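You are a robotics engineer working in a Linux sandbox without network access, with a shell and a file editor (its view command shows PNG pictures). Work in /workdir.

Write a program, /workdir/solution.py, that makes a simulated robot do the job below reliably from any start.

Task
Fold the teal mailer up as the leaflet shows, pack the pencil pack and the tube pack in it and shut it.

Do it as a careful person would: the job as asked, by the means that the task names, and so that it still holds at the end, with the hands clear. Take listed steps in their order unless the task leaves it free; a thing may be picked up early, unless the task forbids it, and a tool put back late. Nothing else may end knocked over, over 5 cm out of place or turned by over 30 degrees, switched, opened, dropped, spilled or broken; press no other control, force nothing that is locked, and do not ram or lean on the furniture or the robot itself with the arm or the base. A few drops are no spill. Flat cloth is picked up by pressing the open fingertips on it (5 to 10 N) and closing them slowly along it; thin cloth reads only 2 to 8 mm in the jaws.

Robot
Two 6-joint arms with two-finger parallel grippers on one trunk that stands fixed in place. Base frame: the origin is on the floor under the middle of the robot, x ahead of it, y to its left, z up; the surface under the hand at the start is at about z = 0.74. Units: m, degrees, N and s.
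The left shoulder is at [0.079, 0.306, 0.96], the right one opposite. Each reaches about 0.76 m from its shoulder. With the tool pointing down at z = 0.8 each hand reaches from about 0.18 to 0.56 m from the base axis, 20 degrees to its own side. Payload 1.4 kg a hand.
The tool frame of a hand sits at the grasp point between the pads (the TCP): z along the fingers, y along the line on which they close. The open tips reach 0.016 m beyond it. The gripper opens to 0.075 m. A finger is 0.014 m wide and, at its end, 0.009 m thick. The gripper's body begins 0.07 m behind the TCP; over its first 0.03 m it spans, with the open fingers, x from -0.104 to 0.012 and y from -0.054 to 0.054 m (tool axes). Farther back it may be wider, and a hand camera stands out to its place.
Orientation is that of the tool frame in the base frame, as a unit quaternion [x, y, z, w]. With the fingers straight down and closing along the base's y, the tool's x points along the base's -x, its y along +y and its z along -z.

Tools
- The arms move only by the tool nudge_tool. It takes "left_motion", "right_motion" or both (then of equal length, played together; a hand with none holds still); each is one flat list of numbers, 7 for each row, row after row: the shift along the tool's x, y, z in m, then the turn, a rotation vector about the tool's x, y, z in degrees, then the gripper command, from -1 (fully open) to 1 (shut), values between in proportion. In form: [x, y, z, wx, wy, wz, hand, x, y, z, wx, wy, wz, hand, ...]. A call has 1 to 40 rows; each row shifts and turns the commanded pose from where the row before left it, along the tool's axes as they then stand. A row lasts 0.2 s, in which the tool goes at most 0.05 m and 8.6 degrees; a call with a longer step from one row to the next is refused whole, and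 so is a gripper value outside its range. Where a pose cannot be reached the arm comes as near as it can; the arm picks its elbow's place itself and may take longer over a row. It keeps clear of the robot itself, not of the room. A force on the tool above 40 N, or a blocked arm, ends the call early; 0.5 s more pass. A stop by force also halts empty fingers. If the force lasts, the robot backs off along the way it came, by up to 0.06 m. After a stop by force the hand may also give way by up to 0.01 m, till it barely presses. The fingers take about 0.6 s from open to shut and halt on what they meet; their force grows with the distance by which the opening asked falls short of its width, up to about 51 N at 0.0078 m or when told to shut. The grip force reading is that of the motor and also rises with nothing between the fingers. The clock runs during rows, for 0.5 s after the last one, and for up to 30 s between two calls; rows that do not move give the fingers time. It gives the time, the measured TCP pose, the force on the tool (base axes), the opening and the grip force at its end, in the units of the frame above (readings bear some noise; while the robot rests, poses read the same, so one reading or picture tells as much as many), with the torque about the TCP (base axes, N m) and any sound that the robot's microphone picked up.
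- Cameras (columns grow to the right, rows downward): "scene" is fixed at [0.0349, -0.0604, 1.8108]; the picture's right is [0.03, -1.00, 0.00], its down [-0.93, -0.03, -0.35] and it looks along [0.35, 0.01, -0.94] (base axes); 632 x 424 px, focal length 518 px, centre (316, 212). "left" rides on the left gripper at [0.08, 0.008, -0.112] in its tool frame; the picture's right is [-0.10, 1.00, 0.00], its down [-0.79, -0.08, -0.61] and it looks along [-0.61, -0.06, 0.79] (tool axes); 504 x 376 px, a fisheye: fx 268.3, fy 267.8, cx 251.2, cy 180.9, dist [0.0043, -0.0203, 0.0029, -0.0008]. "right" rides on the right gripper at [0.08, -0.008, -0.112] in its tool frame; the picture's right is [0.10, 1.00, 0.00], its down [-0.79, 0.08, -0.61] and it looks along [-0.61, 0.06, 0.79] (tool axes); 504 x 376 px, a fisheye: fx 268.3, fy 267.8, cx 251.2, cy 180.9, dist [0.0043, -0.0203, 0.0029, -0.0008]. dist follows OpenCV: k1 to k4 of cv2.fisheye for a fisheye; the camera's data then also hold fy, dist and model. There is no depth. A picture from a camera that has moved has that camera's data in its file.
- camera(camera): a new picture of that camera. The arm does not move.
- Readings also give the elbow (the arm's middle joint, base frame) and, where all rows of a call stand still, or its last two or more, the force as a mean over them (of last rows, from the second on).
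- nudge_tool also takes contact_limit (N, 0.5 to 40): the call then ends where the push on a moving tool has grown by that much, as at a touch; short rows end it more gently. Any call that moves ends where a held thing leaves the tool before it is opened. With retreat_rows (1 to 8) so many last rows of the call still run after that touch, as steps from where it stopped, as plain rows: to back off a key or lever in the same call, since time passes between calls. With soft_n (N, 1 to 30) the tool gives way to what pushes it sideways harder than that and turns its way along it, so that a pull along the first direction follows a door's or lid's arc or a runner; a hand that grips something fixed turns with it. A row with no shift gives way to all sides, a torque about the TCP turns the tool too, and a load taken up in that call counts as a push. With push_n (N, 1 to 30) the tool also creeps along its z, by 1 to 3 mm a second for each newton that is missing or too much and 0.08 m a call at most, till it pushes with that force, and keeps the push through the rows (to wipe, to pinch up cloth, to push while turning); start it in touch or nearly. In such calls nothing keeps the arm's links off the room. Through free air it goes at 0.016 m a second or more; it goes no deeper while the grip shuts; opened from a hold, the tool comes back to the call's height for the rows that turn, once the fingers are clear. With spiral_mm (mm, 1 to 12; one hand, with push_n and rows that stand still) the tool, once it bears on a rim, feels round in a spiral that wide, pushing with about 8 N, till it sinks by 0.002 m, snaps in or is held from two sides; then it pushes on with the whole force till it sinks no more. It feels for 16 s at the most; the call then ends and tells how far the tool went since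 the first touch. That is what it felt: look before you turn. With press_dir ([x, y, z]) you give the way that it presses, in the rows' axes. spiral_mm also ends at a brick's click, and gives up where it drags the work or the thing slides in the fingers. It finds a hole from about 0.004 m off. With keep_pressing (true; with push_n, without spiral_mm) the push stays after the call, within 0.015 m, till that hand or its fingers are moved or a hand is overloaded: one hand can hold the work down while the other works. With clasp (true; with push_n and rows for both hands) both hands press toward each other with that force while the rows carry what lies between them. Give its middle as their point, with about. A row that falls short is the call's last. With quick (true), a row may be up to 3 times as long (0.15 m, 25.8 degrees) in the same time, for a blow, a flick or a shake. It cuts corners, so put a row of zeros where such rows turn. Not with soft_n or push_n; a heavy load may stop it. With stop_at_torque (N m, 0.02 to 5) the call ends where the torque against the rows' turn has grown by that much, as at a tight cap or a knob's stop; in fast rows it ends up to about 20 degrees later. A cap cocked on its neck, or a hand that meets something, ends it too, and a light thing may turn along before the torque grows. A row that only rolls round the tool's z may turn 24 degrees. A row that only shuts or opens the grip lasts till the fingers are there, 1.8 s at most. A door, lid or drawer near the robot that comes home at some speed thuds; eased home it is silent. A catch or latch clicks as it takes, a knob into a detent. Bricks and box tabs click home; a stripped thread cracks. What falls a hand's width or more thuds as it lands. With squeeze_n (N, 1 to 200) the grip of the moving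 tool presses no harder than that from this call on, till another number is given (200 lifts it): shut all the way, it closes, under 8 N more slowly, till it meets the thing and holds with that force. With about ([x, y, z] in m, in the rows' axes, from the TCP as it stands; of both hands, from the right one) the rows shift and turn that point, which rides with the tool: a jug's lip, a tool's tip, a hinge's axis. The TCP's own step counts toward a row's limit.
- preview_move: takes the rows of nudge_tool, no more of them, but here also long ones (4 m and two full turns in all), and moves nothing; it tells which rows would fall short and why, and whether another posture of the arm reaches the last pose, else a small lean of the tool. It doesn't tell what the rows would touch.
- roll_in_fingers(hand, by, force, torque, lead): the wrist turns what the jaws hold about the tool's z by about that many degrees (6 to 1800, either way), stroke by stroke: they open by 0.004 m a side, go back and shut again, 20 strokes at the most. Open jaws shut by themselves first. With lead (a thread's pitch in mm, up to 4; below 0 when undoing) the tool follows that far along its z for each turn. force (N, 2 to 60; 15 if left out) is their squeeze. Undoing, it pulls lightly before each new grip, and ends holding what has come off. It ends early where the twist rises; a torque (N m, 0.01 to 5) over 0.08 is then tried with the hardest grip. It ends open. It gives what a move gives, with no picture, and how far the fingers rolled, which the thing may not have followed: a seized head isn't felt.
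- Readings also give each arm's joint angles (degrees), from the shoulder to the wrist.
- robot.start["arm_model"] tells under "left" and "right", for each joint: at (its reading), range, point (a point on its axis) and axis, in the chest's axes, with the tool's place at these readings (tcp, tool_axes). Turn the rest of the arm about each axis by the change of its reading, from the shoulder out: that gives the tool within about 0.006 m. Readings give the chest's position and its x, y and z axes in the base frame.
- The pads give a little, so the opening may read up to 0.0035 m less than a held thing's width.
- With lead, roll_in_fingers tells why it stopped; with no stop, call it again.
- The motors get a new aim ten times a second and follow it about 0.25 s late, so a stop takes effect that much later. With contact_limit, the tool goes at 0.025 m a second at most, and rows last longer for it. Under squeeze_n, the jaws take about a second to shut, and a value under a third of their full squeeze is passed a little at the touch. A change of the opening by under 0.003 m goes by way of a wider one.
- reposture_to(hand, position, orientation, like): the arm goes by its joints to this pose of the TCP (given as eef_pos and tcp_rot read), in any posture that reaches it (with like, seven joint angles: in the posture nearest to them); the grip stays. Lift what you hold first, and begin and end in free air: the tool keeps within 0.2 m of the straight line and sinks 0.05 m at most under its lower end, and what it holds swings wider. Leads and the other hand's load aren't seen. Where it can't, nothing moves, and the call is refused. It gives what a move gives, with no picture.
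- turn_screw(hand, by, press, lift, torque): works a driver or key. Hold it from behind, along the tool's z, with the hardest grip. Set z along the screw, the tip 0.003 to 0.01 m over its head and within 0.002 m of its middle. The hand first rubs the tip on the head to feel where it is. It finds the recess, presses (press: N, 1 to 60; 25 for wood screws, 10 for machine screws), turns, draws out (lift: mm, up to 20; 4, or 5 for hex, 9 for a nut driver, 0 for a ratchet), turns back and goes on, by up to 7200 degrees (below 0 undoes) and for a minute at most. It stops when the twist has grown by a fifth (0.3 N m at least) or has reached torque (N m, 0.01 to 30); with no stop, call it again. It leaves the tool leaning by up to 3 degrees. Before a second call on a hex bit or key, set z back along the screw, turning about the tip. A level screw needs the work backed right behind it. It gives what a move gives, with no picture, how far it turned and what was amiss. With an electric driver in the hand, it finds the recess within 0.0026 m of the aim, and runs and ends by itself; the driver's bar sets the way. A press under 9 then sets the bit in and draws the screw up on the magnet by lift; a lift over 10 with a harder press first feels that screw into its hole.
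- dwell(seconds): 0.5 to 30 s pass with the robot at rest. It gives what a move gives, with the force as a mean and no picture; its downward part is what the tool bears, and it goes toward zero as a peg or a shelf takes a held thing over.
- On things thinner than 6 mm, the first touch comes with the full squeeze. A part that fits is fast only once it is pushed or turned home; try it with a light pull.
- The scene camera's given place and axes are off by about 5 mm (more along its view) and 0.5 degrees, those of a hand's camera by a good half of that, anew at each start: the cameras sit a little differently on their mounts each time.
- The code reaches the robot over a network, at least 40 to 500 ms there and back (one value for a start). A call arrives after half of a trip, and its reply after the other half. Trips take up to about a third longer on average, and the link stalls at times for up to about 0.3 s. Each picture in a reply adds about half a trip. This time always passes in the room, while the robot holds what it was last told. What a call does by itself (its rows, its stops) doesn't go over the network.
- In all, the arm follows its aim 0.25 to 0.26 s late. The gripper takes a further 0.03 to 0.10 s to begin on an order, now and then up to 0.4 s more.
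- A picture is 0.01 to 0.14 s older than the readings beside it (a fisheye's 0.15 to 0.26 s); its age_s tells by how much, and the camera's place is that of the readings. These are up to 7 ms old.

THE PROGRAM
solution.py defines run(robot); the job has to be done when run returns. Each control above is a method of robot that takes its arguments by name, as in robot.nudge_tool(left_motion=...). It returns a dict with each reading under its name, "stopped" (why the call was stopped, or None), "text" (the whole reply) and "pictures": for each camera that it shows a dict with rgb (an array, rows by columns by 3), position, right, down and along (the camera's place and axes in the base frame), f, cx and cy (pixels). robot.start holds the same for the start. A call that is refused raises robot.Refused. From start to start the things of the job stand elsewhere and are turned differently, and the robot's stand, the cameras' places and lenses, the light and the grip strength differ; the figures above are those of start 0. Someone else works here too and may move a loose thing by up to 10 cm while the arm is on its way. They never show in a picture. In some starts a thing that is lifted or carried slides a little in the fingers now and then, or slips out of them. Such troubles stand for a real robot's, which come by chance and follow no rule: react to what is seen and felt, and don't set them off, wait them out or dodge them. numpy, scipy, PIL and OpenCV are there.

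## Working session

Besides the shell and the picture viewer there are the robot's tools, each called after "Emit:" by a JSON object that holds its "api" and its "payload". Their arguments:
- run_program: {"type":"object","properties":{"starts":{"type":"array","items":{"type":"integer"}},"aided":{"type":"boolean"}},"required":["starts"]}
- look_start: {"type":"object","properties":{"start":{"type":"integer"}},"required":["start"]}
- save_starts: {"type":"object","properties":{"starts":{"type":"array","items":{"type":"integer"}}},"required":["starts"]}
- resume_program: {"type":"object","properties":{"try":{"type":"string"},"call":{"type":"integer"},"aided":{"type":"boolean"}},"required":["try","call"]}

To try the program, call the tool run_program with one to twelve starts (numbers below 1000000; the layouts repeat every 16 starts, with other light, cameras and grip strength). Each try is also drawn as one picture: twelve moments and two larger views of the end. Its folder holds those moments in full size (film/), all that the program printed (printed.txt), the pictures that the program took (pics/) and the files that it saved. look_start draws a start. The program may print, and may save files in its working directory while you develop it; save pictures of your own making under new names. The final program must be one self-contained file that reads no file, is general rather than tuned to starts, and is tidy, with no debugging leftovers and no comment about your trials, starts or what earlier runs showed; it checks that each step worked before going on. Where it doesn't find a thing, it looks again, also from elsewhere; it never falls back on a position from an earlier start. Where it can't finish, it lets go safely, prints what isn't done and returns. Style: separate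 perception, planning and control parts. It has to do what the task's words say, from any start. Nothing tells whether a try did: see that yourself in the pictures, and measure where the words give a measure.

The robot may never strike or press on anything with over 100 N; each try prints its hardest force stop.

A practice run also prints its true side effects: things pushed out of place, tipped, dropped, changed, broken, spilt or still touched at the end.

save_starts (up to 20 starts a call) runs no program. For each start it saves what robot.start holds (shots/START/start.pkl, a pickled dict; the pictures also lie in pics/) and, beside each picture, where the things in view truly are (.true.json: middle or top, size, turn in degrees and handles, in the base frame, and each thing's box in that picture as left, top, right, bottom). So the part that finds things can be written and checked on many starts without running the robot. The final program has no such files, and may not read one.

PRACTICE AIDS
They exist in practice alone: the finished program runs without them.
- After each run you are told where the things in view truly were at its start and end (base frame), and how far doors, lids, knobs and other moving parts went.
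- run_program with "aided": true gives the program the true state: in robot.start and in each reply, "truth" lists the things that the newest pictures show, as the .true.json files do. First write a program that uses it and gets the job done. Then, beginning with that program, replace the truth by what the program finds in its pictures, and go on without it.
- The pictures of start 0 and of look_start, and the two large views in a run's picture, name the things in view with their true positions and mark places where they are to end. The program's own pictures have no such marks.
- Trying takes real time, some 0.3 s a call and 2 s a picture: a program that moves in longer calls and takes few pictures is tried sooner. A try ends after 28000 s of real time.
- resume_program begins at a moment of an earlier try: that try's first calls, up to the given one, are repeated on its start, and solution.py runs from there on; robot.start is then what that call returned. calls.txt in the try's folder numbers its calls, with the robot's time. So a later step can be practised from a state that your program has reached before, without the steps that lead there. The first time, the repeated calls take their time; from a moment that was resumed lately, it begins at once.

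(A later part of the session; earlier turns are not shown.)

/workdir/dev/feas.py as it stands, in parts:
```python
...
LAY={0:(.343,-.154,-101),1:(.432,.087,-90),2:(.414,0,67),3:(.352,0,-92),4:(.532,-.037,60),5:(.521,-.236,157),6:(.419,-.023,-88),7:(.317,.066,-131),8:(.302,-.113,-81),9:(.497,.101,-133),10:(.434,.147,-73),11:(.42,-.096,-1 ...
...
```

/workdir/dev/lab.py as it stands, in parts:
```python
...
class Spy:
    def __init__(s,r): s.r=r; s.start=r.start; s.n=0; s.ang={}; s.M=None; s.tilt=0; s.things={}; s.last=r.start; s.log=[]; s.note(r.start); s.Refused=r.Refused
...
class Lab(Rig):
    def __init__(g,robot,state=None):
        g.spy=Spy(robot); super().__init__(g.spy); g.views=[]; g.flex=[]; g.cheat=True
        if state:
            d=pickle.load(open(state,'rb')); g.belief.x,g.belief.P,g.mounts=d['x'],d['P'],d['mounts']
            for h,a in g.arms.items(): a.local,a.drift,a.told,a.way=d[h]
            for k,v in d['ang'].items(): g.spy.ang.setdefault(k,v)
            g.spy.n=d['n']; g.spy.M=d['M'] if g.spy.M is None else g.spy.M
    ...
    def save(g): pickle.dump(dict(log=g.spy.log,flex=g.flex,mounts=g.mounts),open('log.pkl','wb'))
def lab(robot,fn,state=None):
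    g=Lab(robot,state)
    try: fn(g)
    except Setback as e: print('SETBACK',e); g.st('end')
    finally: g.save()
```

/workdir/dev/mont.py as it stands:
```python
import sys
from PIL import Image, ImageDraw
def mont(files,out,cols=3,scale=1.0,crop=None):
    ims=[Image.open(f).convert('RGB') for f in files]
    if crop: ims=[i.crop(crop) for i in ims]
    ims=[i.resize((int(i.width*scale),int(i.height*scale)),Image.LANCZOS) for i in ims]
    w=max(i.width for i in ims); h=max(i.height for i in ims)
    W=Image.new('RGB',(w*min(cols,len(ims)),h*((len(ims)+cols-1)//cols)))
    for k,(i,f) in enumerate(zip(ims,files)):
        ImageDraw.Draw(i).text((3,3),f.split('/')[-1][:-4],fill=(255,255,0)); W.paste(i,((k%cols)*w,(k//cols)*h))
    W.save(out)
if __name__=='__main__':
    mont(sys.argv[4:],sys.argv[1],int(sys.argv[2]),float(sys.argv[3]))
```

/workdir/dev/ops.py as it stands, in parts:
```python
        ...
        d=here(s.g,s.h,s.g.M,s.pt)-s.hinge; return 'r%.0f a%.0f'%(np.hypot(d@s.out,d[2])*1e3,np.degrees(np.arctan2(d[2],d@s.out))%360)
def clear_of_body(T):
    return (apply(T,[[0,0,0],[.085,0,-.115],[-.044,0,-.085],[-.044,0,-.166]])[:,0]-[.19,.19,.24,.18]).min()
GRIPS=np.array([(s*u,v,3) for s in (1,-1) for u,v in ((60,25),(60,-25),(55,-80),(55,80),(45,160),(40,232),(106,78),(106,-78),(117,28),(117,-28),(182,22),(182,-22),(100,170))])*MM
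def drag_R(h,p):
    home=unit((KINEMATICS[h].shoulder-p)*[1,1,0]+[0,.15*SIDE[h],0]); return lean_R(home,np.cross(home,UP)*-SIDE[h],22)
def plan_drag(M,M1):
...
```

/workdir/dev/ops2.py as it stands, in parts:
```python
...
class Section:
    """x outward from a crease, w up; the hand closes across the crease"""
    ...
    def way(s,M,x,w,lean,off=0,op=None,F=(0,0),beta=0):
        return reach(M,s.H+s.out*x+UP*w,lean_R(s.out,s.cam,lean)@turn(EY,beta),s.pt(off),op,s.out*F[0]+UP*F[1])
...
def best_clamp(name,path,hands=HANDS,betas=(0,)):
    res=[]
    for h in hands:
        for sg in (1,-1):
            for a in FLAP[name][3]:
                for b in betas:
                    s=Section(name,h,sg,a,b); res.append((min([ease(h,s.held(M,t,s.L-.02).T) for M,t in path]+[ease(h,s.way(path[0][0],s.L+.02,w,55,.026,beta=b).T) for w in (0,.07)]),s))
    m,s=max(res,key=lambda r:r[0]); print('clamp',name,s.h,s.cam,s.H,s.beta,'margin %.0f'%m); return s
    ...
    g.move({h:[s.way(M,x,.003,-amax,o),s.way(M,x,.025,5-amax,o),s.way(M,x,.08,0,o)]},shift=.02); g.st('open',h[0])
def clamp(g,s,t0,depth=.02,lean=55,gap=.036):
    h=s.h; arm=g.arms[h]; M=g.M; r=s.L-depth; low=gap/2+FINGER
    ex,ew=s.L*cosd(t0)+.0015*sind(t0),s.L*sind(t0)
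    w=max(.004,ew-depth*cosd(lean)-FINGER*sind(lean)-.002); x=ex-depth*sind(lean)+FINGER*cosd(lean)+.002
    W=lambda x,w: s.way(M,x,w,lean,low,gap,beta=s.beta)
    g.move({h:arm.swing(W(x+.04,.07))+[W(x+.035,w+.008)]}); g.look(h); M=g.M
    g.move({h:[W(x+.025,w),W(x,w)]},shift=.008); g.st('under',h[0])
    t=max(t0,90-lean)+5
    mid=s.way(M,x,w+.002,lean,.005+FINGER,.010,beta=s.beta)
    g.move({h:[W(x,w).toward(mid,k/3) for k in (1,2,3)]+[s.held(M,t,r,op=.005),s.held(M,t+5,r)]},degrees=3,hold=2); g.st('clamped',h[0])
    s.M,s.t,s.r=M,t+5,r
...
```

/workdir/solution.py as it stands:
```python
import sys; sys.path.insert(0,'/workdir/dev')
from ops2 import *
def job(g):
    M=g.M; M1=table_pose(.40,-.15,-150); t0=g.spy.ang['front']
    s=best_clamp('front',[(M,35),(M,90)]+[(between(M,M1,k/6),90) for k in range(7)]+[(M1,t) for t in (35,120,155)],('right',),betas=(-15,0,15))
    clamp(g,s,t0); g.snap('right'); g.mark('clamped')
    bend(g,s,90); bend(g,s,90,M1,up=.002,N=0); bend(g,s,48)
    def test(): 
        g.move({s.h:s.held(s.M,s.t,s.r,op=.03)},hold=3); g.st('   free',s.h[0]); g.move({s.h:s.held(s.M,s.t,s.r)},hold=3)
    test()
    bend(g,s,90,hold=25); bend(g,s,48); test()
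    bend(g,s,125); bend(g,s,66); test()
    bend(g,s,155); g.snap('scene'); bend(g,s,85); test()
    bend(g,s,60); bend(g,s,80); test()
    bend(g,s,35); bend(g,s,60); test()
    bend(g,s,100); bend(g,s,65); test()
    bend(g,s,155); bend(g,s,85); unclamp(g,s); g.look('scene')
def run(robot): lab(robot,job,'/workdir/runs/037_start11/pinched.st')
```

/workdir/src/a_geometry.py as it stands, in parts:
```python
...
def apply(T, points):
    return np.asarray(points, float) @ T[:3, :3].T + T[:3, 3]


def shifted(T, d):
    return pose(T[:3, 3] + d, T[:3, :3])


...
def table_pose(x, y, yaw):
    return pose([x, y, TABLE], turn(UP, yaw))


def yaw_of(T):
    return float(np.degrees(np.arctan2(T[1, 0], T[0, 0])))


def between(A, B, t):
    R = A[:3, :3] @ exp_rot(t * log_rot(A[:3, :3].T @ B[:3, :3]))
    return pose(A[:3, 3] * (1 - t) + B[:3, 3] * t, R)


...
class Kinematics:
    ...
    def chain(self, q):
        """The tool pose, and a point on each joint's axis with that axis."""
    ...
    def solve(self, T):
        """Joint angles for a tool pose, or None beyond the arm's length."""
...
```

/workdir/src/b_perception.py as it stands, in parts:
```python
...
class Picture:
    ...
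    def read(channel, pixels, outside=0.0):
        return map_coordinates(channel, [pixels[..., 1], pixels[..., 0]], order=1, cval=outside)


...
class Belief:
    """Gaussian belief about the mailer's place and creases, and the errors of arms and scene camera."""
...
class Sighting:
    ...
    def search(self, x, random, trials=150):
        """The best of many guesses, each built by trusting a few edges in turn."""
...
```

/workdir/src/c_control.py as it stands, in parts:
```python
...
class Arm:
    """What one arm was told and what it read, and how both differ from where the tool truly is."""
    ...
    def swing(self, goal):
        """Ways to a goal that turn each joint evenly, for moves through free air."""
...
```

Emit:
{"api": "resume_program", "payload": {"try": "037_start11", "call": 11, "aided": true}}

```text
start 11: the program crashed; ended at 23 s after 0 calls; force stops 0; side effects: none; picture: runs/038_start11/film.png
truly, at the start (base frame, m): teal mailer middle [0.42, -0.096, 0.741], turned -115.0 degrees; pencil pack middle [0.562, 0.269, 0.748], turned -137.0 degrees; teal mailer inside top [0.424, -0.098, 0.743], turned -115.0 degrees; tube pack middle [0.618, -0.369, 0.748], turned 166.0 degrees; teal mailer right inner wall middle [0.343, -0.26, 0.741], turned to -0.0 degrees (shut 90.0, open 0.0); teal mailer right wall top middle [0.356, -0.232, 0.741], turned to -0.0 degrees (shut 90.0, open 0.0); teal mailer right outer wall middle [0.37, -0.202, 0.741], turned to -0.0 degrees (shut 90.0, open 0.0); teal mailer right back ear middle [0.446, -0.227, 0.741], turned to 0.0 degrees (shut 90.0, open 0.0); teal mailer right front ear middle [0.303, -0.159, 0.741], turned to -0.0 degrees (shut 90.0, open 0.0); teal mailer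 right lid wing middle [0.523, -0.253, 0.741], turned to 0.0 degrees (shut 90.0, open 0.0)
truly, at the end (base frame, m): teal mailer middle [0.42, -0.096, 0.742], turned -115.0 degrees; pencil pack middle [0.562, 0.269, 0.748], turned -137.0 degrees; teal mailer inside top [0.424, -0.098, 0.743], turned -115.0 degrees; tube pack middle [0.618, -0.369, 0.748], turned 166.0 degrees; teal mailer front wall middle [0.35, -0.062, 0.752], turned to 21.0 degrees (shut 90.0, open 0.0); teal mailer right front ear middle [0.305, -0.16, 0.751], turned to 0.1 degrees (shut 90.0, open 0.0); teal mailer right outer wall middle [0.37, -0.202, 0.742], turned to 0.1 degrees (shut 90.0, open 0.0); teal mailer right wall top middle [0.356, -0.231, 0.742], turned to -0.0 degrees (shut 90.0, open 0.0); teal mailer right inner wall middle [0.343, -0.26, 0.742], turned to -0.0 degrees (shut 90.0, open 0.0); teal mailer left front ear middle [0.397, 0.034, 0.751], turned to 0.0 degrees (shut 90.0, open 0.0); teal mailer right back ear middle [0.446, -0.227, 0.742], turned to 0.0 degrees (shut 90.0, open 0.0); teal mailer back wall middle [0.493, -0.131, 0.742], turned to 0.0 degrees (shut 90.0, open 0.0); teal mailer left outer wall middle [0.471, 0.01, 0.742], turned to 0.0 degrees (shut 90.0, open 0.0); teal mailer left wall top middle [0.485, 0.039, 0.742], turned to -0.0 degrees (shut 90.0, open 0.0); teal mailer left back ear middle [0.538, -0.033, 0.742], turned to -0.0 degrees (shut 90.0, open 0.0); teal mailer right lid wing middle [0.523, -0.253, 0.742], turned to 0.0 degrees (shut 90.0, open 0.0)
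truly, parts that move: teal mailer right inner wall turns from 90 (shut) to 0 (open) degrees: -0 at the start, -0 to -0 on the way, -0 at the end; teal mailer right wall top turns from 90 (shut) to 0 (open) degrees: -0 at the start, -0 to -0 on the way, -0 at the end; teal mailer right outer wall turns from 90 (shut) to 0 (open) degrees: -0 at the start, -0 to 0.1 on the way, 0.1 at the end; teal mailer right back ear turns from 90 (shut) to 0 (open) degrees: 0 at the start, 0 to 0 on the way, 0 at the end; teal mailer right front ear turns from 90 (shut) to 0 (open) degrees: -0 at the start, -0 to 0.1 on the way, 0.1 at the end; teal mailer right lid wing turns from 90 (shut) to 0 (open) degrees: 0 at the start, 0 to 0 on the way, 0 at the end; teal mailer front wall turns from 90 (shut) to 0 (open) degrees: 0 at the start, 0 to 49.4 on the way, 21 at the end; teal mailer left front ear turns from 90 (shut) to 0 (open) degrees: -0 at the start, -0 to -0 on the way, 0 at the end
Traceback (most recent call last):
  File "solution.py", line 18, in run
    def run(robot): lab(robot,job,'/workdir/runs/037_start11/pinched.st')
                    ~~~^^^^^^^^^^^^^^^^^^^^^^^^^^^^^^^^^^^^^^^^^^^^^^^^^^
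  File "/workdir/dev/lab.py", line 62, in lab
    g=Lab(robot,state)
  File "/workdir/dev/lab.py", line 24, in __init__
    g.spy=Spy(robot); super().__init__(g.spy); g.views=[]; g.flex=[]; g.cheat=True
                      ~~~~~~~~~~~~~~~~^^^^^^^
  File "/workdir/src/c_control.py", line 113, in __init__
    self.mounts = {hand: find_mount(Picture(robot.start["pictures"][hand]), hand) for hand in HANDS}
                                            ~~~~~~~~~~~~~~~~~~~~~~~^^^^^^
KeyError: 'left'
```

```bash
cd /workdir; python3 - <<'E'
p='/workdir/dev/lab.py'; s=open(p).read()
s=s.replace("g.spy=Spy(robot); super().__init__(g.spy);","""g.spy=Spy(robot)
        if state:
            g.robot,g.belief,g.random=g.spy,Belief(),np.random.default_rng(0); g.arms={h:Arm(h,g.belief,robot.start) for h in HANDS}
        else: super().__init__(g.spy)
       """)
open(p,'w').write(s)
E
sed -n 20,34p dev/lab.py
```

```text
        return call
f0=lambda v:'['+' '.join('%.0f'%x for x in v)+']'
class Lab(Rig):
    def __init__(g,robot,state=None):
        g.spy=Spy(robot)
        if state:
            g.robot,g.belief,g.random=g.spy,Belief(),np.random.default_rng(0); g.arms={h:Arm(h,g.belief,robot.start) for h in HANDS}
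        else: super().__init__(g.spy)
        g.views=[]; g.flex=[]; g.cheat=True
        if state:
            d=pickle.load(open(state,'rb')); g.belief.x,g.belief.P,g.mounts=d['x'],d['P'],d['mounts']
            for h,a in g.arms.items(): a.local,a.drift,a.told,a.way=d[h]
            for k,v in d['ang'].items(): g.spy.ang.setdefault(k,v)
            g.spy.n=d['n']; g.spy.M=d['M'] if g.spy.M is None else g.spy.M
    def _take(g,reply):
```

Emit:
{"api": "resume_program", "payload": {"try": "037_start11", "call": 11, "aided": true}}

```text
start 11: the program ran to its end; ended at 26 s after 1 calls; force stops 0; side effects: none; picture: runs/039_start11/film.png
truly, at the start (base frame, m): teal mailer middle [0.42, -0.096, 0.741], turned -115.0 degrees; pencil pack middle [0.562, 0.269, 0.748], turned -137.0 degrees; teal mailer inside top [0.424, -0.098, 0.743], turned -115.0 degrees; tube pack middle [0.618, -0.369, 0.748], turned 166.0 degrees; teal mailer right inner wall middle [0.343, -0.26, 0.741], turned to -0.0 degrees (shut 90.0, open 0.0); teal mailer right wall top middle [0.356, -0.232, 0.741], turned to -0.0 degrees (shut 90.0, open 0.0); teal mailer right outer wall middle [0.37, -0.202, 0.741], turned to -0.0 degrees (shut 90.0, open 0.0); teal mailer right back ear middle [0.446, -0.227, 0.741], turned to 0.0 degrees (shut 90.0, open 0.0); teal mailer right front ear middle [0.303, -0.159, 0.741], turned to -0.0 degrees (shut 90.0, open 0.0); teal mailer right lid wing middle [0.523, -0.253, 0.741], turned to 0.0 degrees (shut 90.0, open 0.0)
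truly, at the end (base frame, m): teal mailer middle [0.42, -0.096, 0.742], turned -115.0 degrees; pencil pack middle [0.562, 0.269, 0.748], turned -137.0 degrees; teal mailer inside top [0.424, -0.098, 0.743], turned -115.0 degrees; tube pack middle [0.618, -0.369, 0.748], turned 166.0 degrees; teal mailer front wall middle [0.35, -0.062, 0.752], turned to 21.0 degrees (shut 90.0, open 0.0); teal mailer left front ear middle [0.397, 0.034, 0.751], turned to 0.0 degrees (shut 90.0, open 0.0); teal mailer left outer wall middle [0.471, 0.01, 0.742], turned to 0.0 degrees (shut 90.0, open 0.0); teal mailer left wall top middle [0.485, 0.039, 0.742], turned to -0.0 degrees (shut 90.0, open 0.0); teal mailer right front ear middle [0.305, -0.16, 0.751], turned to 0.1 degrees (shut 90.0, open 0.0); teal mailer left inner wall middle [0.498, 0.068, 0.742], turned to -0.0 degrees (shut 90.0, open 0.0); teal mailer right outer wall middle [0.37, -0.202, 0.742], turned to 0.1 degrees (shut 90.0, open 0.0); teal mailer back wall middle [0.493, -0.131, 0.742], turned to 0.0 degrees (shut 90.0, open 0.0); teal mailer left back ear middle [0.538, -0.033, 0.742], turned to -0.0 degrees (shut 90.0, open 0.0); teal mailer right wall top middle [0.356, -0.231, 0.742], turned to -0.0 degrees (shut 90.0, open 0.0); teal mailer right back ear middle [0.446, -0.227, 0.742], turned to 0.0 degrees (shut 90.0, open 0.0); teal mailer right inner wall middle [0.343, -0.26, 0.742], turned to -0.0 degrees (shut 90.0, open 0.0)
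truly, parts that move: teal mailer right inner wall turns from 90 (shut) to 0 (open) degrees: -0 at the start, -0 to -0 on the way, -0 at the end; teal mailer right wall top turns from 90 (shut) to 0 (open) degrees: -0 at the start, -0 to -0 on the way, -0 at the end; teal mailer right outer wall turns from 90 (shut) to 0 (open) degrees: -0 at the start, -0 to 0.1 on the way, 0.1 at the end; teal mailer right back ear turns from 90 (shut) to 0 (open) degrees: 0 at the start, 0 to 0 on the way, 0 at the end; teal mailer right front ear turns from 90 (shut) to 0 (open) degrees: -0 at the start, -0 to 0.1 on the way, 0.1 at the end; teal mailer right lid wing turns from 90 (shut) to 0 (open) degrees: 0 at the start, 0 to 0 on the way, 0 at the end; teal mailer front wall turns from 90 (shut) to 0 (open) degrees: 21 at the start, 21 to 21 on the way, 21 at the end; teal mailer left front ear turns from 90 (shut) to 0 (open) degrees: 0 at the start, 0 to 0 on the way, 0 at the end
clamp front right [ 1. -0. -0.] [-0.06   -0.0515  0.    ] -15 margin 21
SETBACK the right hand fell short: row 10 (row 10: the arm would meet the robot's body; short by 0.006 m and 0.0 degrees)
12 end t26 [420 -96 -115] front=21 |L[-495 -299 198] e[-0 0 -0] F[0 -0 -1] w75 g0 |R[-57 -118 35] e[0 0 0] F[1 -1 2] w36 g0
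```

```bash
cd /workdir; cat > tmp/t.py <<'E'
import sys; sys.path.insert(0,'/workdir/dev')
from ops2 import *
M=table_pose(*LAY[11]); s=Section('front','right',1,-.06,-15); print(s.cam,s.H)
for x,w in ((.082,.07),(.077,.012),(.042,.004)):
    T=s.way(M,x,w,55,.026,beta=-15).T; K=KINEMATICS['right']; q=K.solve(T)
    print(apply(T,[[0,0,0],[.085,0,-.115],[-.044,0,-.085],[-.044,0,-.166]]).round(3).tolist(),K.chain(q)[1].round(3).tolist(),np.degrees(q).round(0))
E
python3 tmp/t.py; cat runs/031_start3/solution.py; head -c 2500 runs/031_start3/printed.txt
```

```text
[-1.  0.  0.] [ 0.06   -0.0515  0.    ]
[[0.277, -0.091, 0.84], [0.259, 0.041, 0.891], [0.199, -0.077, 0.894], [0.15, -0.031, 0.939]] [[0.06, -0.3, 0.92], [0.066, -0.281, 0.96], [0.109, -0.155, 1.188], [0.162, 0.006, 1.002], [0.15, -0.031, 0.939], [0.15, -0.031, 0.939]] [  72.   30.  121.   61.  139. -151.]
[[0.282, -0.093, 0.782], [0.263, 0.039, 0.833], [0.204, -0.079, 0.836], [0.155, -0.033, 0.881]] [[0.06, -0.3, 0.92], [0.067, -0.281, 0.96], [0.124, -0.119, 1.161], [0.167, 0.003, 0.944], [0.154, -0.033, 0.881], [0.154, -0.033, 0.881]] [  70.   41.  122.   48.  140. -152.]
[[0.314, -0.108, 0.774], [0.295, 0.024, 0.825], [0.236, -0.094, 0.828], [0.186, -0.048, 0.873]] [[0.06, -0.3, 0.92], [0.069, -0.282, 0.96], [0.145, -0.13, 1.162], [0.199, -0.022, 0.941], [0.186, -0.048, 0.873], [0.186, -0.048, 0.873]] [  63.   40.  125.   38.  143. -162.]
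import sys; sys.path.insert(0,'/workdir/dev')
from ops import *
import re
def rowto(A,B,g=1):
    D=inverse(A)@B; return [float(v) for v in (*D[:3,3],*np.degrees(log_rot(D[:3,:3])),g)]
def job(g):
    rng=np.random.default_rng(1); out=[]; K=KINEMATICS['left']
    g.move({'right':g.arms['right'].swing(Way(pose([.2,-.62,.95],frame(-UP,-EX)))),'left':g.arms['left'].swing(Way(pose([.4,.15,.85],frame(-UP,-EX)),0))})
    while len(out)<260:
        az=rng.uniform(0,360); R=turn([cosd(az),sind(az),0],rng.uniform(0,48))@frame(-UP,np.array([cosd(a:=rng.uniform(0,360)),sind(a),0]))
        y=rng.uniform(-.15,.45); z=.745+rng.uniform(0,.45)**2
        Ts=[pose(np.array([x,y,z])-R[:,2]*TIP,R) for x in np.linspace(.40,.05,8)]
        ok=[K.margin(T)>4 for T in Ts]; n=ok.index(False) if False in ok else 8
        if n<4: continue
        mid=K.forward((K.solve(Ts[0])+g.arms['left'].q)/2)
        t=g.robot.preview_move(left_motion=rowto(g.arms['left'].told,mid)+rowto(mid,Ts[0])+rowto(Ts[0],Ts[n-1]))['text']
        out.append((Ts[0],Ts[n-1],t))
    pickle.dump(out,open('body.pkl','wb'))
def run(robot): lab(robot,job)
```

```bash
cd /workdir; sed -i "s/Section('front','right',1,-.06,-15)/Section('front','right',-1,.06,-15)/" tmp/t.py; python3 tmp/t.py; python3 - <<'E'
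import pickle
o=pickle.load(open('/workdir/runs/031_start3/body.pkl','rb'))
for a,b,t in o[:6]: print(t[:300])
E
```

```text
[ 1. -0. -0.] [-0.06   -0.0515  0.    ]
[[0.325, 0.01, 0.84], [0.211, -0.06, 0.891], [0.264, 0.061, 0.894], [0.197, 0.069, 0.939]] [[0.06, -0.3, 0.92], [0.067, -0.281, 0.96], [0.122, -0.134, 1.172], [0.188, 0.046, 1.009], [0.197, 0.069, 0.939], [0.197, 0.069, 0.939]] [ 70.  37. 108.  17. 144. -13.]
[[0.329, 0.008, 0.782], [0.216, -0.063, 0.833], [0.268, 0.059, 0.836], [0.201, 0.067, 0.881]] [[0.06, -0.3, 0.92], [0.067, -0.281, 0.96], [0.135, -0.106, 1.145], [0.192, 0.043, 0.95], [0.201, 0.067, 0.881], [0.201, 0.067, 0.881]] [ 69.  45. 109.   5. 144. -14.]
[[0.361, -0.007, 0.774], [0.247, -0.077, 0.825], [0.3, 0.044, 0.828], [0.233, 0.052, 0.873]] [[0.06, -0.3, 0.92], [0.069, -0.282, 0.96], [0.153, -0.111, 1.143], [0.218, 0.023, 0.939], [0.233, 0.052, 0.873], [0.233, 0.052, 0.873]] [ 64.  46. 111.  -4. 142. -22.]
left hand would fall short: row 3 (row 3: the arm would meet the robot's body; short by 0.109 m and 0.0 degrees; no clear posture reaches the last pose from here)
left hand would fall short: row 3 (row 3: the arm would meet the robot's body; short by 0.133 m and 0.0 degrees; no clear posture reaches the last pose from here)
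every row is in reach
left hand would fall short: row 3 (row 3: the arm would meet the robot's body; short by 0.029 m and 0.0 degrees; no clear posture reaches the last pose from here; it does with the tool turned by [-2.0, 15.0, -2.0] degrees about the base axes)
left hand would fall short: row 3 (row 3: the arm would meet the robot's body; short by 0.152 m and 0.0 degrees; no clear posture reaches the last pose from here)
left hand would fall short: row 3 (row 3: the arm would meet the robot's body; short by 0.134 m and 0.0 degrees; no clear posture reaches the last pose from here)
```

```bash
cd /workdir; cat > tmp/body.py <<'E'
import sys,re; sys.path.insert(0,'/workdir/dev')
from ops2 import *
o=pickle.load(open('/workdir/runs/031_start3/body.pkl','rb')); K=KINEMATICS['left']; B=[];Fr=[]
def pts(T):
    J=K.chain(K.solve(T))[1]
    return np.vstack([apply(T,[[0,0,0],[.08,0,-.112],[-.044,0,-.085],[-.044,0,-.166],[0,0,-.11]]),J[3],(J[2]+J[3])/2,J[2]*.25+J[3]*.75])
for a,b,t in o:
    m=re.search(r"row 3 \(row 3: the arm would meet the robot's body; short by ([\d.]+)",t)
    if m: B.append(pts(shifted(b,[float(m.group(1)),0,0])))
    elif 'every row' in t: Fr.append(pts(b))
B=np.array(B);Fr=np.array(Fr);print(len(B),len(Fr))
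def dist(P,p):
    X,z0,z1,Y,Rp=p[:5]
    d=np.stack([P[...,0]-X,np.maximum(z0-P[...,2],P[...,2]-z1),abs(P[...,1])-Y],-1); box=np.linalg.norm(np.maximum(d,0),axis=-1)+np.minimum(d.max(-1),0)
    post=np.hypot(P[...,0],P[...,1])-Rp
    return np.minimum(box,post)-p[5:]
best=None
for k in range(30):
    rng=np.random.default_rng(k); p0=np.array([.14,.85,1.0,.36,.08,.04,.05,.08,.05,.05,.05,.05,.05])+rng.normal(0,.015,13)*(k>0)
    r=least_squares(lambda p:np.r_[dist(B,p).min(1),np.minimum(dist(Fr,p).min(1),0),.01*(p-p0)],p0,loss='soft_l1',f_scale=.004)
    if best is None or r.cost<best.cost: best=r
p=best.x; print(p.round(3)); e=dist(B,p); print(np.percentile(e.min(1)*1e3,[0,5,25,50,75,95,100]).round(1),np.bincount(e.argmin(1)))
E
python3 tmp/body.py
```

```text
224 36
[ 0.276  1.109  1.062  0.543 -0.01   0.049  0.025  0.068  0.035  0.042  0.034  0.04   0.035]
[-15.8 -11.5  -6.3   0.5   6.4  13.8  43.2] [  0   2   0  19   0  30 108  65]
```

```bash
cd /workdir; cat >> tmp/body.py <<'E'
best=None
lo=[.05,.6,.9,.2,.03]+[0]*8; hi=[.2,.95,1.2,.6,.16]+[.12]*8
for k in range(40):
    rng=np.random.default_rng(k); p0=np.clip(np.array([.14,.85,1.0,.36,.08,.04,.05,.08,.05,.05,.05,.05,.05])+rng.normal(0,.02,13)*(k>0),np.add(lo,.001),np.subtract(hi,.001))
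    r=least_squares(lambda p:np.r_[dist(B,p).min(1),np.minimum(dist(Fr,p).min(1),0),.01*(p-p0)],p0,loss='soft_l1',f_scale=.004,bounds=(lo,hi))
    if best is None or r.cost<best.cost: best=r
p=best.x; print(p.round(3)); e=dist(B,p); print(np.percentile(e.min(1)*1e3,[0,5,25,50,75,95,100]).round(1),np.bincount(e.argmin(1)))
im=np.full((620,1300,3),255,np.uint8); col=[(255,0,0),(0,160,0),(0,0,255),(0,200,200),(200,0,200),(0,0,0),(150,150,150),(250,160,0)]
for P in B:
    for k,q in enumerate(P):
        if q[0]<.3:
            cv2.circle(im,(int(q[0]*1500),int((1.15-q[2])*1500)),2,col[k],-1); cv2.circle(im,(500+int((q[1]+.2)*1100),int(q[0]*2000)),2,col[k],-1)
Image.fromarray(im).save('tmp/b.png')
E
python3 tmp/body.py | tail -2
```

```text
[0.18  0.782 0.9   0.428 0.03  0.    0.    0.039 0.021 0.004 0.031 0.    0.   ]
[-30.3 -23.1  -9.   -1.7   4.7  21.8  46.8] [62 66 83  7  4  0  1  1]
```

View /workdir/tmp/b.png

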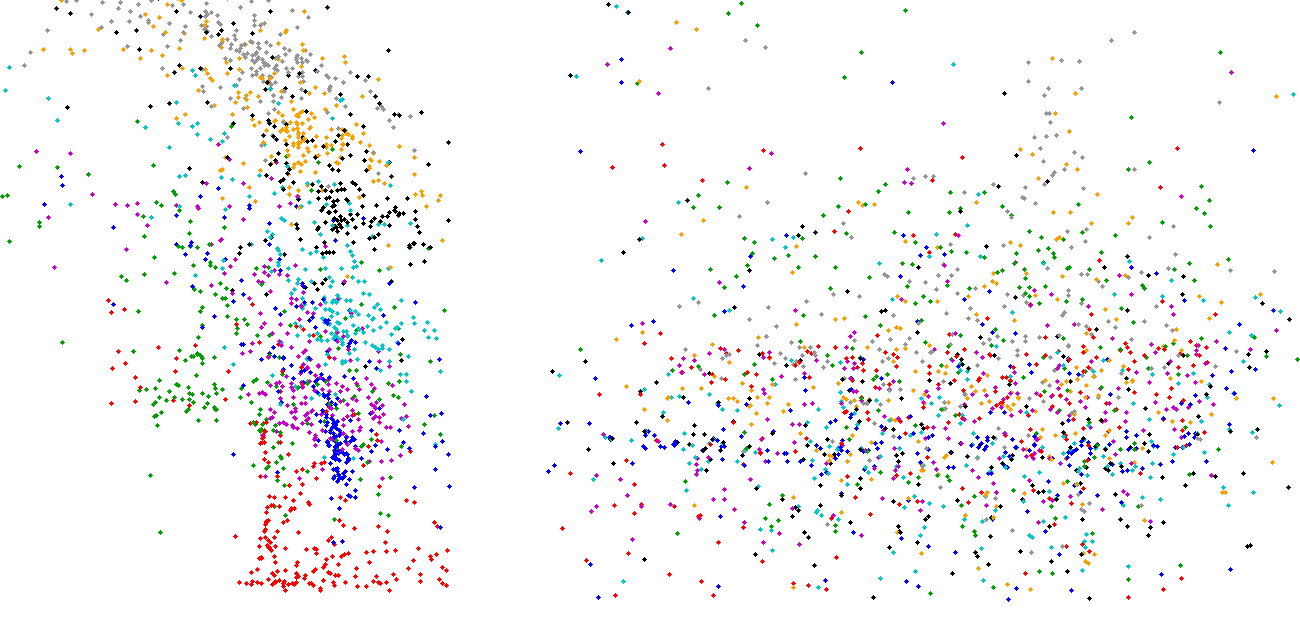

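```bash
cd /workdir; cat > tmp/body.py <<'E'
import sys,re; sys.path.insert(0,'/workdir/dev')
from ops2 import *
o=pickle.load(open('/workdir/runs/031_start3/body.pkl','rb')); K=KINEMATICS['left']; B=[];Fr=[]
for a,b,t in o:
    m=re.search(r"row 3 \(row 3: the arm would meet the robot's body; short by ([\d.]+)",t)
    if m: B.append(shifted(b,[float(m.group(1)),0,0]))
    elif 'every row' in t: Fr.append(b)
B=np.array(B);Fr=np.array(Fr)
L0=np.array([[0,0,0,.025],[.08,0,-.112,.03],[-.044,0,-.085,.07],[-.044,0,-.166,.05],[-.044,0,-.04,.05],[0.03,0,-.11,.04]])
def dist(T,p):
    L=p[3:].reshape(-1,4); P=np.einsum('nij,kj->nki',T[:,:3,:3],L[:,:3])+T[:,None,:3,3]
    d=np.stack([P[...,0]-p[0],np.maximum(p[1]-P[...,2],P[...,2]-p[2])],-1); return np.linalg.norm(np.maximum(d,0),axis=-1)+np.minimum(d.max(-1),0)-L[:,3]
best=None
for k in range(30):
    rng=np.random.default_rng(k); p0=np.r_[.15,.76,.87,L0.ravel()]; s=p0+rng.normal(0,.012,len(p0))*(k>0)
    r=least_squares(lambda p:np.r_[dist(B,p).min(1),np.minimum(dist(Fr,p).min(1),0),.05*(p-p0)],s,loss='cauchy',f_scale=.003)
    if best is None or r.cost<best.cost: best=r
p=best.x; print(p[:3].round(3)); print(p[3:].reshape(-1,4).round(3)); e=dist(B,p); print(np.percentile(e.min(1)*1e3,[0,5,25,50,75,90,95,100]).round(1),np.bincount(e.argmin(1)))
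for T,x in zip(B,e.min(1)):
    if x>.012: q=K.solve(T); print('%.0f'%(x*1e3),T[:3,3].round(2),K.chain(q)[1][3:5].round(2).tolist(),np.degrees(q).round(0))
M=table_pose(*LAY[11]); s=Section('front','right',-1,.06,-15); print(dist(np.array([s.way(M,.077,w,55,.026,beta=-15).T for w in (.012,.04,.07)]),p))
E
python3 tmp/body.py
```

```text
[0.153 0.774 0.854]
[[-0.001 -0.002  0.009  0.022]
 [ 0.092  0.008 -0.123  0.022]
 [-0.057 -0.004 -0.09   0.064]
 [-0.041  0.001 -0.097  0.07 ]
 [-0.022  0.005 -0.041  0.046]
 [ 0.047  0.007 -0.096  0.007]]
[-65.7  -6.4  -1.3   0.2   3.3  30.5  45.5  74.6] [68 27 41 42 32 14]
65 [ 0.07 -0.05  0.95] [[0.01, -0.08, 1.18], [0.01, -0.08, 1.11]] [ 98.  26.  82.  72. 116.  18.]
18 [0.2  0.32 0.84] [[0.23, 0.36, 1.07], [0.23, 0.36, 1.0]] [-21.  -9. 148.  42.  85.  24.]
17 [0.15 0.28 0.9 ] [[0.18, 0.32, 1.14], [0.18, 0.32, 1.07]] [ -8. -34. 146.  68.  90.  44.]
50 [0.21 0.22 0.91] [[0.17, 0.31, 1.13], [0.18, 0.31, 1.05]] [ -4. -37. 151.  60.  72. 102.]
48 [0.16 0.34 0.93] [[0.13, 0.37, 1.17], [0.13, 0.37, 1.1]] [-46. -41. 141.  77.  89.  72.]
46 [0.19 0.33 0.92] [[0.16, 0.34, 1.16], [0.18, 0.35, 1.09]] [-22. -37. 142.  62.  89.  24.]
17 [0.12 0.21 0.9 ] [[0.16, 0.15, 1.13], [0.15, 0.16, 1.06]] [ 58. -18. 139.  67.  86. -20.]
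40 [0.17 0.33 0.92] [[0.23, 0.35, 1.16], [0.23, 0.35, 1.08]] [-16. -19. 135.  69.  87.  -7.]
34 [0.11 0.12 0.92] [[0.09, 0.25, 1.12], [0.11, 0.23, 1.05]] [ 55. -55. 157.  50.  81. 107.]
65 [0.2  0.25 0.93] [[0.08, 0.27, 1.13], [0.1, 0.24, 1.07]] [ 60. -62. 156.  55. 119. -30.]
14 [0.2  0.38 0.81] [[0.23, 0.33, 1.05], [0.24, 0.33, 0.97]] [-11.  -5. 153.  29. 113.  21.]
33 [0.24 0.38 0.87] [[0.14, 0.42, 1.08], [0.15, 0.44, 1.01]] [-57. -21. 154.  30.  57.  22.]
62 [0.17 0.3  0.95] [[0.12, 0.24, 1.18], [0.13, 0.24, 1.1]] [ 43. -44. 142.  77. 102. -55.]
17 [0.19 0.2  0.85] [[0.19, 0.19, 1.09], [0.2, 0.18, 1.02]] [ 40. -15. 148.  38.  89. -15.]
42 [0.2  0.26 0.91] [[0.13, 0.35, 1.1], [0.15, 0.36, 1.03]] [-34. -42. 158.  52.  52.  22.]
75 [0.25 0.32 0.86] [[0.25, 0.29, 1.1], [0.26, 0.29, 1.03]] [  2. -12. 144.  36. 101.   8.]
18 [0.08 0.04 0.9 ] [[0.12, 0.07, 1.14], [0.12, 0.07, 1.07]] [ 76.  -5. 128.  54.  88.  96.]
22 [0.22 0.44 0.84] [[0.16, 0.37, 1.07], [0.19, 0.39, 1.0]] [-36. -27. 161.  13.  96.  -4.]
13 [0.09 0.19 0.9 ] [[0.13, 0.18, 1.14], [0.13, 0.19, 1.07]] [ 58. -29. 144.  73.  95.  94.]
26 [0.12 0.18 0.91] [[0.11, 0.22, 1.15], [0.12, 0.2, 1.08]] [ 61. -43. 147.  56.  80. -28.]
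37 [0.25 0.23 0.86] [[0.19, 0.32, 1.07], [0.22, 0.32, 1.0]] [ -8. -22. 159.  18.  55.   6.]
34 [0.13 0.34 0.92] [[0.19, 0.37, 1.15], [0.19, 0.37, 1.08]] [-28. -26. 140.  75.  83. -36.]
37 [0.2  0.35 0.89] [[0.18, 0.48, 1.09], [0.17, 0.46, 1.02]] [-57.  -4. 140.  61.  49. -36.]
58 [0.07 0.13 0.94] [[0.05, 0.26, 1.14], [0.03, 0.21, 1.08]] [108. -59. 152.  45. 109. -18.]
14 [0.22 0.27 0.79] [[0.24, 0.32, 1.03], [0.24, 0.33, 0.95]] [ -8.  -1. 155.  20.  72.  -5.]
21 [0.21 0.33 0.84] [[0.2, 0.39, 1.08], [0.21, 0.39, 1.0]] [-31. -13. 151.  38.  78.  24.]
58 [ 0.08 -0.05  0.94] [[0.0, -0.1, 1.16], [0.0, -0.09, 1.09]] [ 98.  31.  78.  77. 108. -28.]
44 [0.22 0.26 0.88] [[0.26, 0.25, 1.12], [0.26, 0.25, 1.04]] [ 15. -10. 138.  52.  91.   1.]
40 [0.23 0.33 0.82] [[0.22, 0.37, 1.06], [0.23, 0.38, 0.98]] [-24.  -7. 152.  27.  77.   1.]
31 [0.19 0.26 0.9 ] [[0.22, 0.25, 1.14], [0.22, 0.25, 1.07]] [ 18. -22. 139.  60.  86. -16.]
63 [0.22 0.31 0.91] [[0.21, 0.31, 1.16], [0.23, 0.31, 1.08]] [ -4. -26. 139.  55.  96.  19.]
66 [0.21 0.24 0.93] [[0.09, 0.3, 1.13], [0.13, 0.29, 1.07]] [  4. -63. 155.  54.  58. -77.]
23 [ 0.08 -0.1   0.91] [[0.04, -0.14, 1.14], [0.04, -0.13, 1.07]] [ 93.  39.  70.  76. 118.  59.]
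40 [0.21 0.28 0.84] [[0.28, 0.3, 1.08], [0.27, 0.3, 1.0]] [ -0.  -1. 141.  46.  86.   9.]
59 [0.2  0.31 0.93] [[0.15, 0.27, 1.17], [0.16, 0.27, 1.09]] [ 19. -42. 143.  73.  94. -99.]
30 [0.08 0.22 0.92] [[0.15, 0.12, 1.13], [0.13, 0.15, 1.06]] [ 65. -11. 136.  81.  98.  67.]
[[0.163  0.0275 0.0513 0.0346 0.098  0.0753]
 [0.163  0.0277 0.0526 0.0357 0.098  0.0753]
 [0.163  0.0379 0.0607 0.0438 0.0982 0.0792]]
```

```bash
cd /workdir; python3 - <<'E'
p='/workdir/dev/ops.py'; s=open(p).read()
a=s.index("def clear_of_body"); b=s.index("GRIPS=")
s=s[:a]+'''def clear_of_body(T):
    P=apply(T,[[0,0,.009],[.092,0,-.123],[-.05,0,-.09],[-.044,0,-.166]])
    d=np.hypot(np.maximum(P[:,0]-.153,0),np.maximum(P[:,2]-.86,0))-[.025,.025,.07,.08]
    return min(d.min(),np.hypot(T[0,3]-.06,abs(T[1,3])-.3)-.2)
'''+s[b:]
open(p,'w').write(s)
p='/workdir/dev/ops2.py'; s=open(p).read()
s=s.replace("arm.swing(W(x+.04,.07))+[W(x+.035,w+.008)]","arm.swing(W(x+.03,.07))+[W(x+.03,w+.008)]").replace("s.L+.02,w,55","s.L+.012,w,55")
open(p,'w').write(s)
E
cat > tmp/t.py <<'E'
import sys; sys.path.insert(0,'/workdir/dev')
from ops2 import *
M=table_pose(*LAY[11])
for M1 in (table_pose(.40,-.15,-150),table_pose(.38,-.2,-165),table_pose(.40,-.05,-135),table_pose(.42,-.15,-150),table_pose(.40,-.2,-160)):
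    print(M1[:2,3],yaw_of(M1)); best_clamp('front',[(M,35),(M,90)]+[(between(M,M1,k/6),90) for k in range(7)]+[(M1,t) for t in (35,120,155)],betas=(-30,-15,0,15,30))
E
python3 tmp/t.py
```

```text
[ 0.4  -0.15] -149.99999999987594
clamp front right [ 1. -0. -0.] [-0.03   -0.0515  0.    ] 0 margin -15
[ 0.38 -0.2 ] -164.99999999987702
clamp front right [ 1. -0. -0.] [-0.03   -0.0515  0.    ] 0 margin -13
[ 0.4  -0.05] -134.99999999987574
clamp front right [ 1. -0. -0.] [-0.03   -0.0515  0.    ] -15 margin -37
[ 0.42 -0.15] -149.99999999987594
clamp front right [ 1. -0. -0.] [ 0.06   -0.0515  0.    ] 15 margin -20
[ 0.4 -0.2] -159.99999999987665
clamp front right [ 1. -0. -0.] [ 0.03   -0.0515  0.    ] 15 margin -12
```

```bash
cd /workdir; python3 - <<'E'
p='/workdir/dev/ops2.py'; s=open(p).read()
s=s.replace("s.L+.012,w,55","s.L+.012,w,38").replace("depth=.02,lean=55","depth=.018,lean=38")
open(p,'w').write(s)
E
cat > tmp/t.py <<'E'
import sys; sys.path.insert(0,'/workdir/dev')
from ops2 import *
M=table_pose(*LAY[11])
for M1 in (table_pose(.40,-.15,-150),table_pose(.38,-.2,-165),table_pose(.40,-.05,-135),table_pose(.42,-.15,-150),table_pose(.40,-.2,-160),table_pose(.42,-.2,-170)):
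    print(M1[:2,3],yaw_of(M1)); best_clamp('front',[(M,55),(M,90)]+[(between(M,M1,k/6),90) for k in range(7)]+[(M1,t) for t in (35,120,155)],betas=(-30,-15,0,15,30))
E
python3 tmp/t.py
```

```text
[ 0.4  -0.15] -149.99999999987594
clamp front right [ 1. -0. -0.] [-0.06   -0.0515  0.    ] -15 margin 23
[ 0.38 -0.2 ] -164.99999999987702
clamp front right [ 1. -0. -0.] [-0.06   -0.0515  0.    ] -15 margin 19
[ 0.4  -0.05] -134.99999999987574
clamp front right [ 1. -0. -0.] [-0.03   -0.0515  0.    ] -15 margin 12
[ 0.42 -0.15] -149.99999999987594
clamp front right [ 1. -0. -0.] [-0.06   -0.0515  0.    ] -15 margin 18
[ 0.4 -0.2] -159.99999999987665
clamp front right [ 1. -0. -0.] [-0.06   -0.0515  0.    ] -15 margin 23
[ 0.42 -0.2 ] -169.9999999998773
clamp front right [ 1. -0. -0.] [-0.03   -0.0515  0.    ] -15 margin 10
```

Emit:
{"api": "resume_program", "payload": {"try": "037_start11", "call": 11, "aided": true}}

```text
start 11: the program ran to its end; ended at 112 s after 40 calls; force stops 0; side effects: none; picture: runs/040_start11/film.png
truly, at the start (base frame, m): teal mailer middle [0.42, -0.096, 0.741], turned -115.0 degrees; pencil pack middle [0.562, 0.269, 0.748], turned -137.0 degrees; teal mailer inside top [0.424, -0.098, 0.743], turned -115.0 degrees; tube pack middle [0.618, -0.369, 0.748], turned 166.0 degrees; teal mailer right inner wall middle [0.343, -0.26, 0.741], turned to -0.0 degrees (shut 90.0, open 0.0); teal mailer right wall top middle [0.356, -0.232, 0.741], turned to -0.0 degrees (shut 90.0, open 0.0); teal mailer right outer wall middle [0.37, -0.202, 0.741], turned to -0.0 degrees (shut 90.0, open 0.0); teal mailer right back ear middle [0.446, -0.227, 0.741], turned to 0.0 degrees (shut 90.0, open 0.0); teal mailer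 right front ear middle [0.303, -0.159, 0.741], turned to -0.0 degrees (shut 90.0, open 0.0); teal mailer right lid wing middle [0.523, -0.253, 0.741], turned to 0.0 degrees (shut 90.0, open 0.0)
truly, at the end (base frame, m): teal mailer middle [0.401, -0.147, 0.742], turned -150.0 degrees; pencil pack middle [0.562, 0.269, 0.748], turned -137.0 degrees; teal mailer inside top [0.403, -0.15, 0.743], turned -150.0 degrees; tube pack middle [0.618, -0.372, 0.748], turned 170.0 degrees; teal mailer front wall middle [0.373, -0.099, 0.77], turned to 81.4 degrees (shut 90.0, open 0.0); teal mailer left front ear middle [0.465, -0.044, 0.769], turned to -3.0 degrees (shut 90.0, open 0.0); teal mailer left outer wall middle [0.502, -0.088, 0.742], turned to 0.7 degrees (shut 90.0, open 0.0); teal mailer left wall top middle [0.53, -0.072, 0.742], turned to -0.0 degrees (shut 90.0, open 0.0); teal mailer left inner wall middle [0.558, -0.056, 0.743], turned to -0.0 degrees (shut 90.0, open 0.0); teal mailer right front ear middle [0.279, -0.152, 0.769], turned to -3.0 degrees (shut 90.0, open 0.0); teal mailer left back ear middle [0.533, -0.161, 0.742], turned to 0.4 degrees (shut 90.0, open 0.0); teal mailer back wall middle [0.441, -0.217, 0.742], turned to -0.0 degrees (shut 90.0, open 0.0); teal mailer right outer wall middle [0.299, -0.206, 0.742], turned to 0.5 degrees (shut 90.0, open 0.0); teal mailer right wall top middle [0.271, -0.222, 0.742], turned to -0.0 degrees (shut 90.0, open 0.0); teal mailer left lid wing middle [0.566, -0.236, 0.742], turned to 0.3 degrees (shut 90.0, open 0.0); teal mailer lid middle [0.481, -0.285, 0.742], turned to 0.0 degrees (shut 90.0, open 0.0)
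truly, parts that move: teal mailer right inner wall turns from 90 (shut) to 0 (open) degrees: -0 at the start, -0 to -0 on the way, -0 at the end; teal mailer right wall top turns from 90 (shut) to 0 (open) degrees: -0 at the start, -0 to -0 on the way, -0 at the end; teal mailer right outer wall turns from 90 (shut) to 0 (open) degrees: -0 at the start, -0 to 0.7 on the way, 0.5 at the end; teal mailer right back ear turns from 90 (shut) to 0 (open) degrees: 0 at the start, 0 to 0.3 on the way, 0.3 at the end; teal mailer right front ear turns from 90 (shut) to 0 (open) degrees: -0 at the start, -12.1 to 0.1 on the way, -3 at the end; teal mailer right lid wing turns from 90 (shut) to 0 (open) degrees: 0 at the start, 0 to 0 on the way, 0 at the end; teal mailer front wall turns from 90 (shut) to 0 (open) degrees: 21 at the start, 21 to 143.3 on the way, 81.4 at the end; teal mailer left front ear turns from 90 (shut) to 0 (open) degrees: 0 at the start, -12.1 to 0 on the way, -3 at the end
|R[-53 -80 32] e[1 -0 1] F[2 1 1] w31 g0
22 bend 90 lean 1 t47 [405 -148 -149] front=88 |R[-55 -48 43] e[1 3 2] F[-2 -0 2] w2 g51
23 bend 48 lean 43 t49 [405 -148 -150] front=47 |R[-53 -78 33] e[1 1 1] F[4 2 3] w2 g52
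24    free t50 [405 -148 -150] front=47 |R[-54 -79 33] e[1 0 2] F[2 1 0] w30 g0
26 bend 125 lean -34 t57 [403 -147 -150] front=123 |R[-54 -24 35] e[2 4 1] F[1 0 2] w2 g51
27 bend 66 lean 24 t61 [403 -146 -150] front=66 |R[-54 -67 40] e[1 -1 2] F[1 1 2] w2 g51
28    free t62 [403 -146 -150] front=63 |R[-54 -66 38] e[2 -1 -1] F[1 1 0] w30 g0
30 bend 155 lean -66 t70 [406 -143 -151]tilt11 back=11 front=143 front ear+=-10 front ear-=-10 |R[-53 -12 37] e[-2 1 19] F[2 1 7] w2 g51
32 bend 85 lean 6 t74 [402 -146 -150] front=84 front ear+=-3 front ear-=-3 |R[-54 -53 41] e[2 -1 -0] F[4 0 1] w2 g52
33    free t76 [402 -146 -150] front=78 front ear+=-3 front ear-=-3 |R[-54 -53 40] e[2 -1 -2] F[0 1 -0] w30 g0
35 bend 60 lean 30 t79 [402 -146 -150] front=60 front ear+=-3 front ear-=-2 |R[-54 -70 36] e[2 -1 -1] F[4 0 2] w2 g52
36 bend 80 lean 10 t81 [402 -145 -150] front=80 front ear+=-2 front ear-=-2 |R[-54 -55 41] e[2 0 -0] F[-3 -0 1] w2 g51
37    free t82 [402 -145 -150] front=78 front ear+=-2 front ear-=-2 |R[-55 -55 40] e[1 0 -0] F[-1 -0 -0] w30 g0
39 bend 35 lean 55 t87 [403 -145 -150]tilt10 front=45 front ear+=-2 front ear-=-2 |R[-54 -83 26] e[1 -1 1] F[2 2 2] w2 g51
40 bend 60 lean 31 t89 [403 -146 -150] front=59 front ear+=-2 front ear-=-2 |R[-55 -69 36] e[0 1 0] F[1 -1 2] w2 g52
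41    free t90 [403 -146 -150] front=61 front ear+=-2 front ear-=-2 |R[-54 -69 35] e[1 1 -1] F[-0 -1 -1] w30 g0
43 bend 100 lean -9 t94 [402 -146 -150]tilt1 front=98 front ear+=-2 front ear-=-2 |R[-55 -41 40] e[1 1 -1] F[-0 0 1] w2 g51
44 bend 65 lean 25 t96 [402 -147 -150] front=65 front ear+=-2 front ear-=-2 |R[-55 -66 37] e[2 1 -1] F[2 -0 0] w2 g51
45    free t97 [402 -147 -150] front=65 front ear+=-2 front ear-=-2 |R[-55 -66 37] e[2 0 -1] F[1 1 1] w30 g0
47 bend 155 lean -66 t104 [405 -144 -151]tilt11 back=11 front=143 front ear+=-11 front ear-=-11 |R[-53 -12 36] e[-1 1 17] F[4 -3 8] w2 g51
48 bend 85 lean 5 t109 [401 -147 -150] front=85 front ear+=-3 front ear-=-3 |R[-55 -53 40] e[3 0 -2] F[3 1 0] w2 g51
49 opened t110 [401 -147 -150] front=81 front ear+=-3 front ear-=-3 |R[-55 -54 40] e[3 -1 -2] F[1 1 -0] w30 g0
50 off t111 [401 -147 -150] front=81 front ear+=-3 front ear-=-3 |R[-58 -56 91] e[0 1 0] F[-0 -0 -1] w30 g0
   look scene 158 0.97 local [0 0 0] [0. 0. 0.]
```

```bash
cd /workdir; head -14 runs/040_start11/printed.txt; ls runs/040_start11; python3 dev/mont.py tmp/m.png 2 1.2 runs/040_start11/s0*.png runs/040_start11/v05*.png
```

```text
clamp front right [ 1. -0. -0.] [-0.06   -0.0515  0.    ] -15 margin -3
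   look right 151 0.89 local [-0 -2 0] [-0.3 -0.   0.1]
14 under t28 [420 -96 -115] front=21 |R[-56 -128 3] e[4 -25 -1] F[4 -12 14] w36 g0
15 clamped t31 [430 -95 -115]tilt2 back=2 front=55 |R[-55 -73 43] e[-0 5 6] F[0 0 1] w3 g33
MARK clamped 16
17 bend 90 lean 2 t33 [430 -94 -115] front=86 |R[-54 -53 44] e[0 6 3] F[3 -2 3] w2 g33
18 bend 90 lean 2 t34 [408 -149 -149] front=87 |R[-55 -50 46] e[-2 3 2] F[-3 0 2] w2 g33
19 bend 48 lean 43 t36 [406 -148 -150] front=46 |R[-55 -80 34] e[-1 -1 3] F[-1 0 0] w2 g33
20    free t38 [406 -148 -150] front=45 |R[-53 -80 32] e[1 -0 1] F[2 1 1] w31 g0
22 bend 90 lean 1 t47 [405 -148 -149] front=88 |R[-55 -48 43] e[1 3 2] F[-2 -0 2] w2 g51
23 bend 48 lean 43 t49 [405 -148 -150] front=47 |R[-53 -78 33] e[1 1 1] F[4 2 3] w2 g52
24    free t50 [405 -148 -150] front=47 |R[-54 -79 33] e[1 0 2] F[2 1 0] w30 g0
26 bend 125 lean -34 t57 [403 -147 -150] front=123 |R[-54 -24 35] e[2 4 1] F[1 0 2] w2 g51
27 bend 66 lean 24 t61 [403 -146 -150] front=66 |R[-54 -67 40] e[1 -1 2] F[1 1 2] w2 g51
calls.txt
clamped.st
film
film.png
log.pkl
pics
printed.txt
s016.png
s031.png
solution.py
v013.png
v051.png
```

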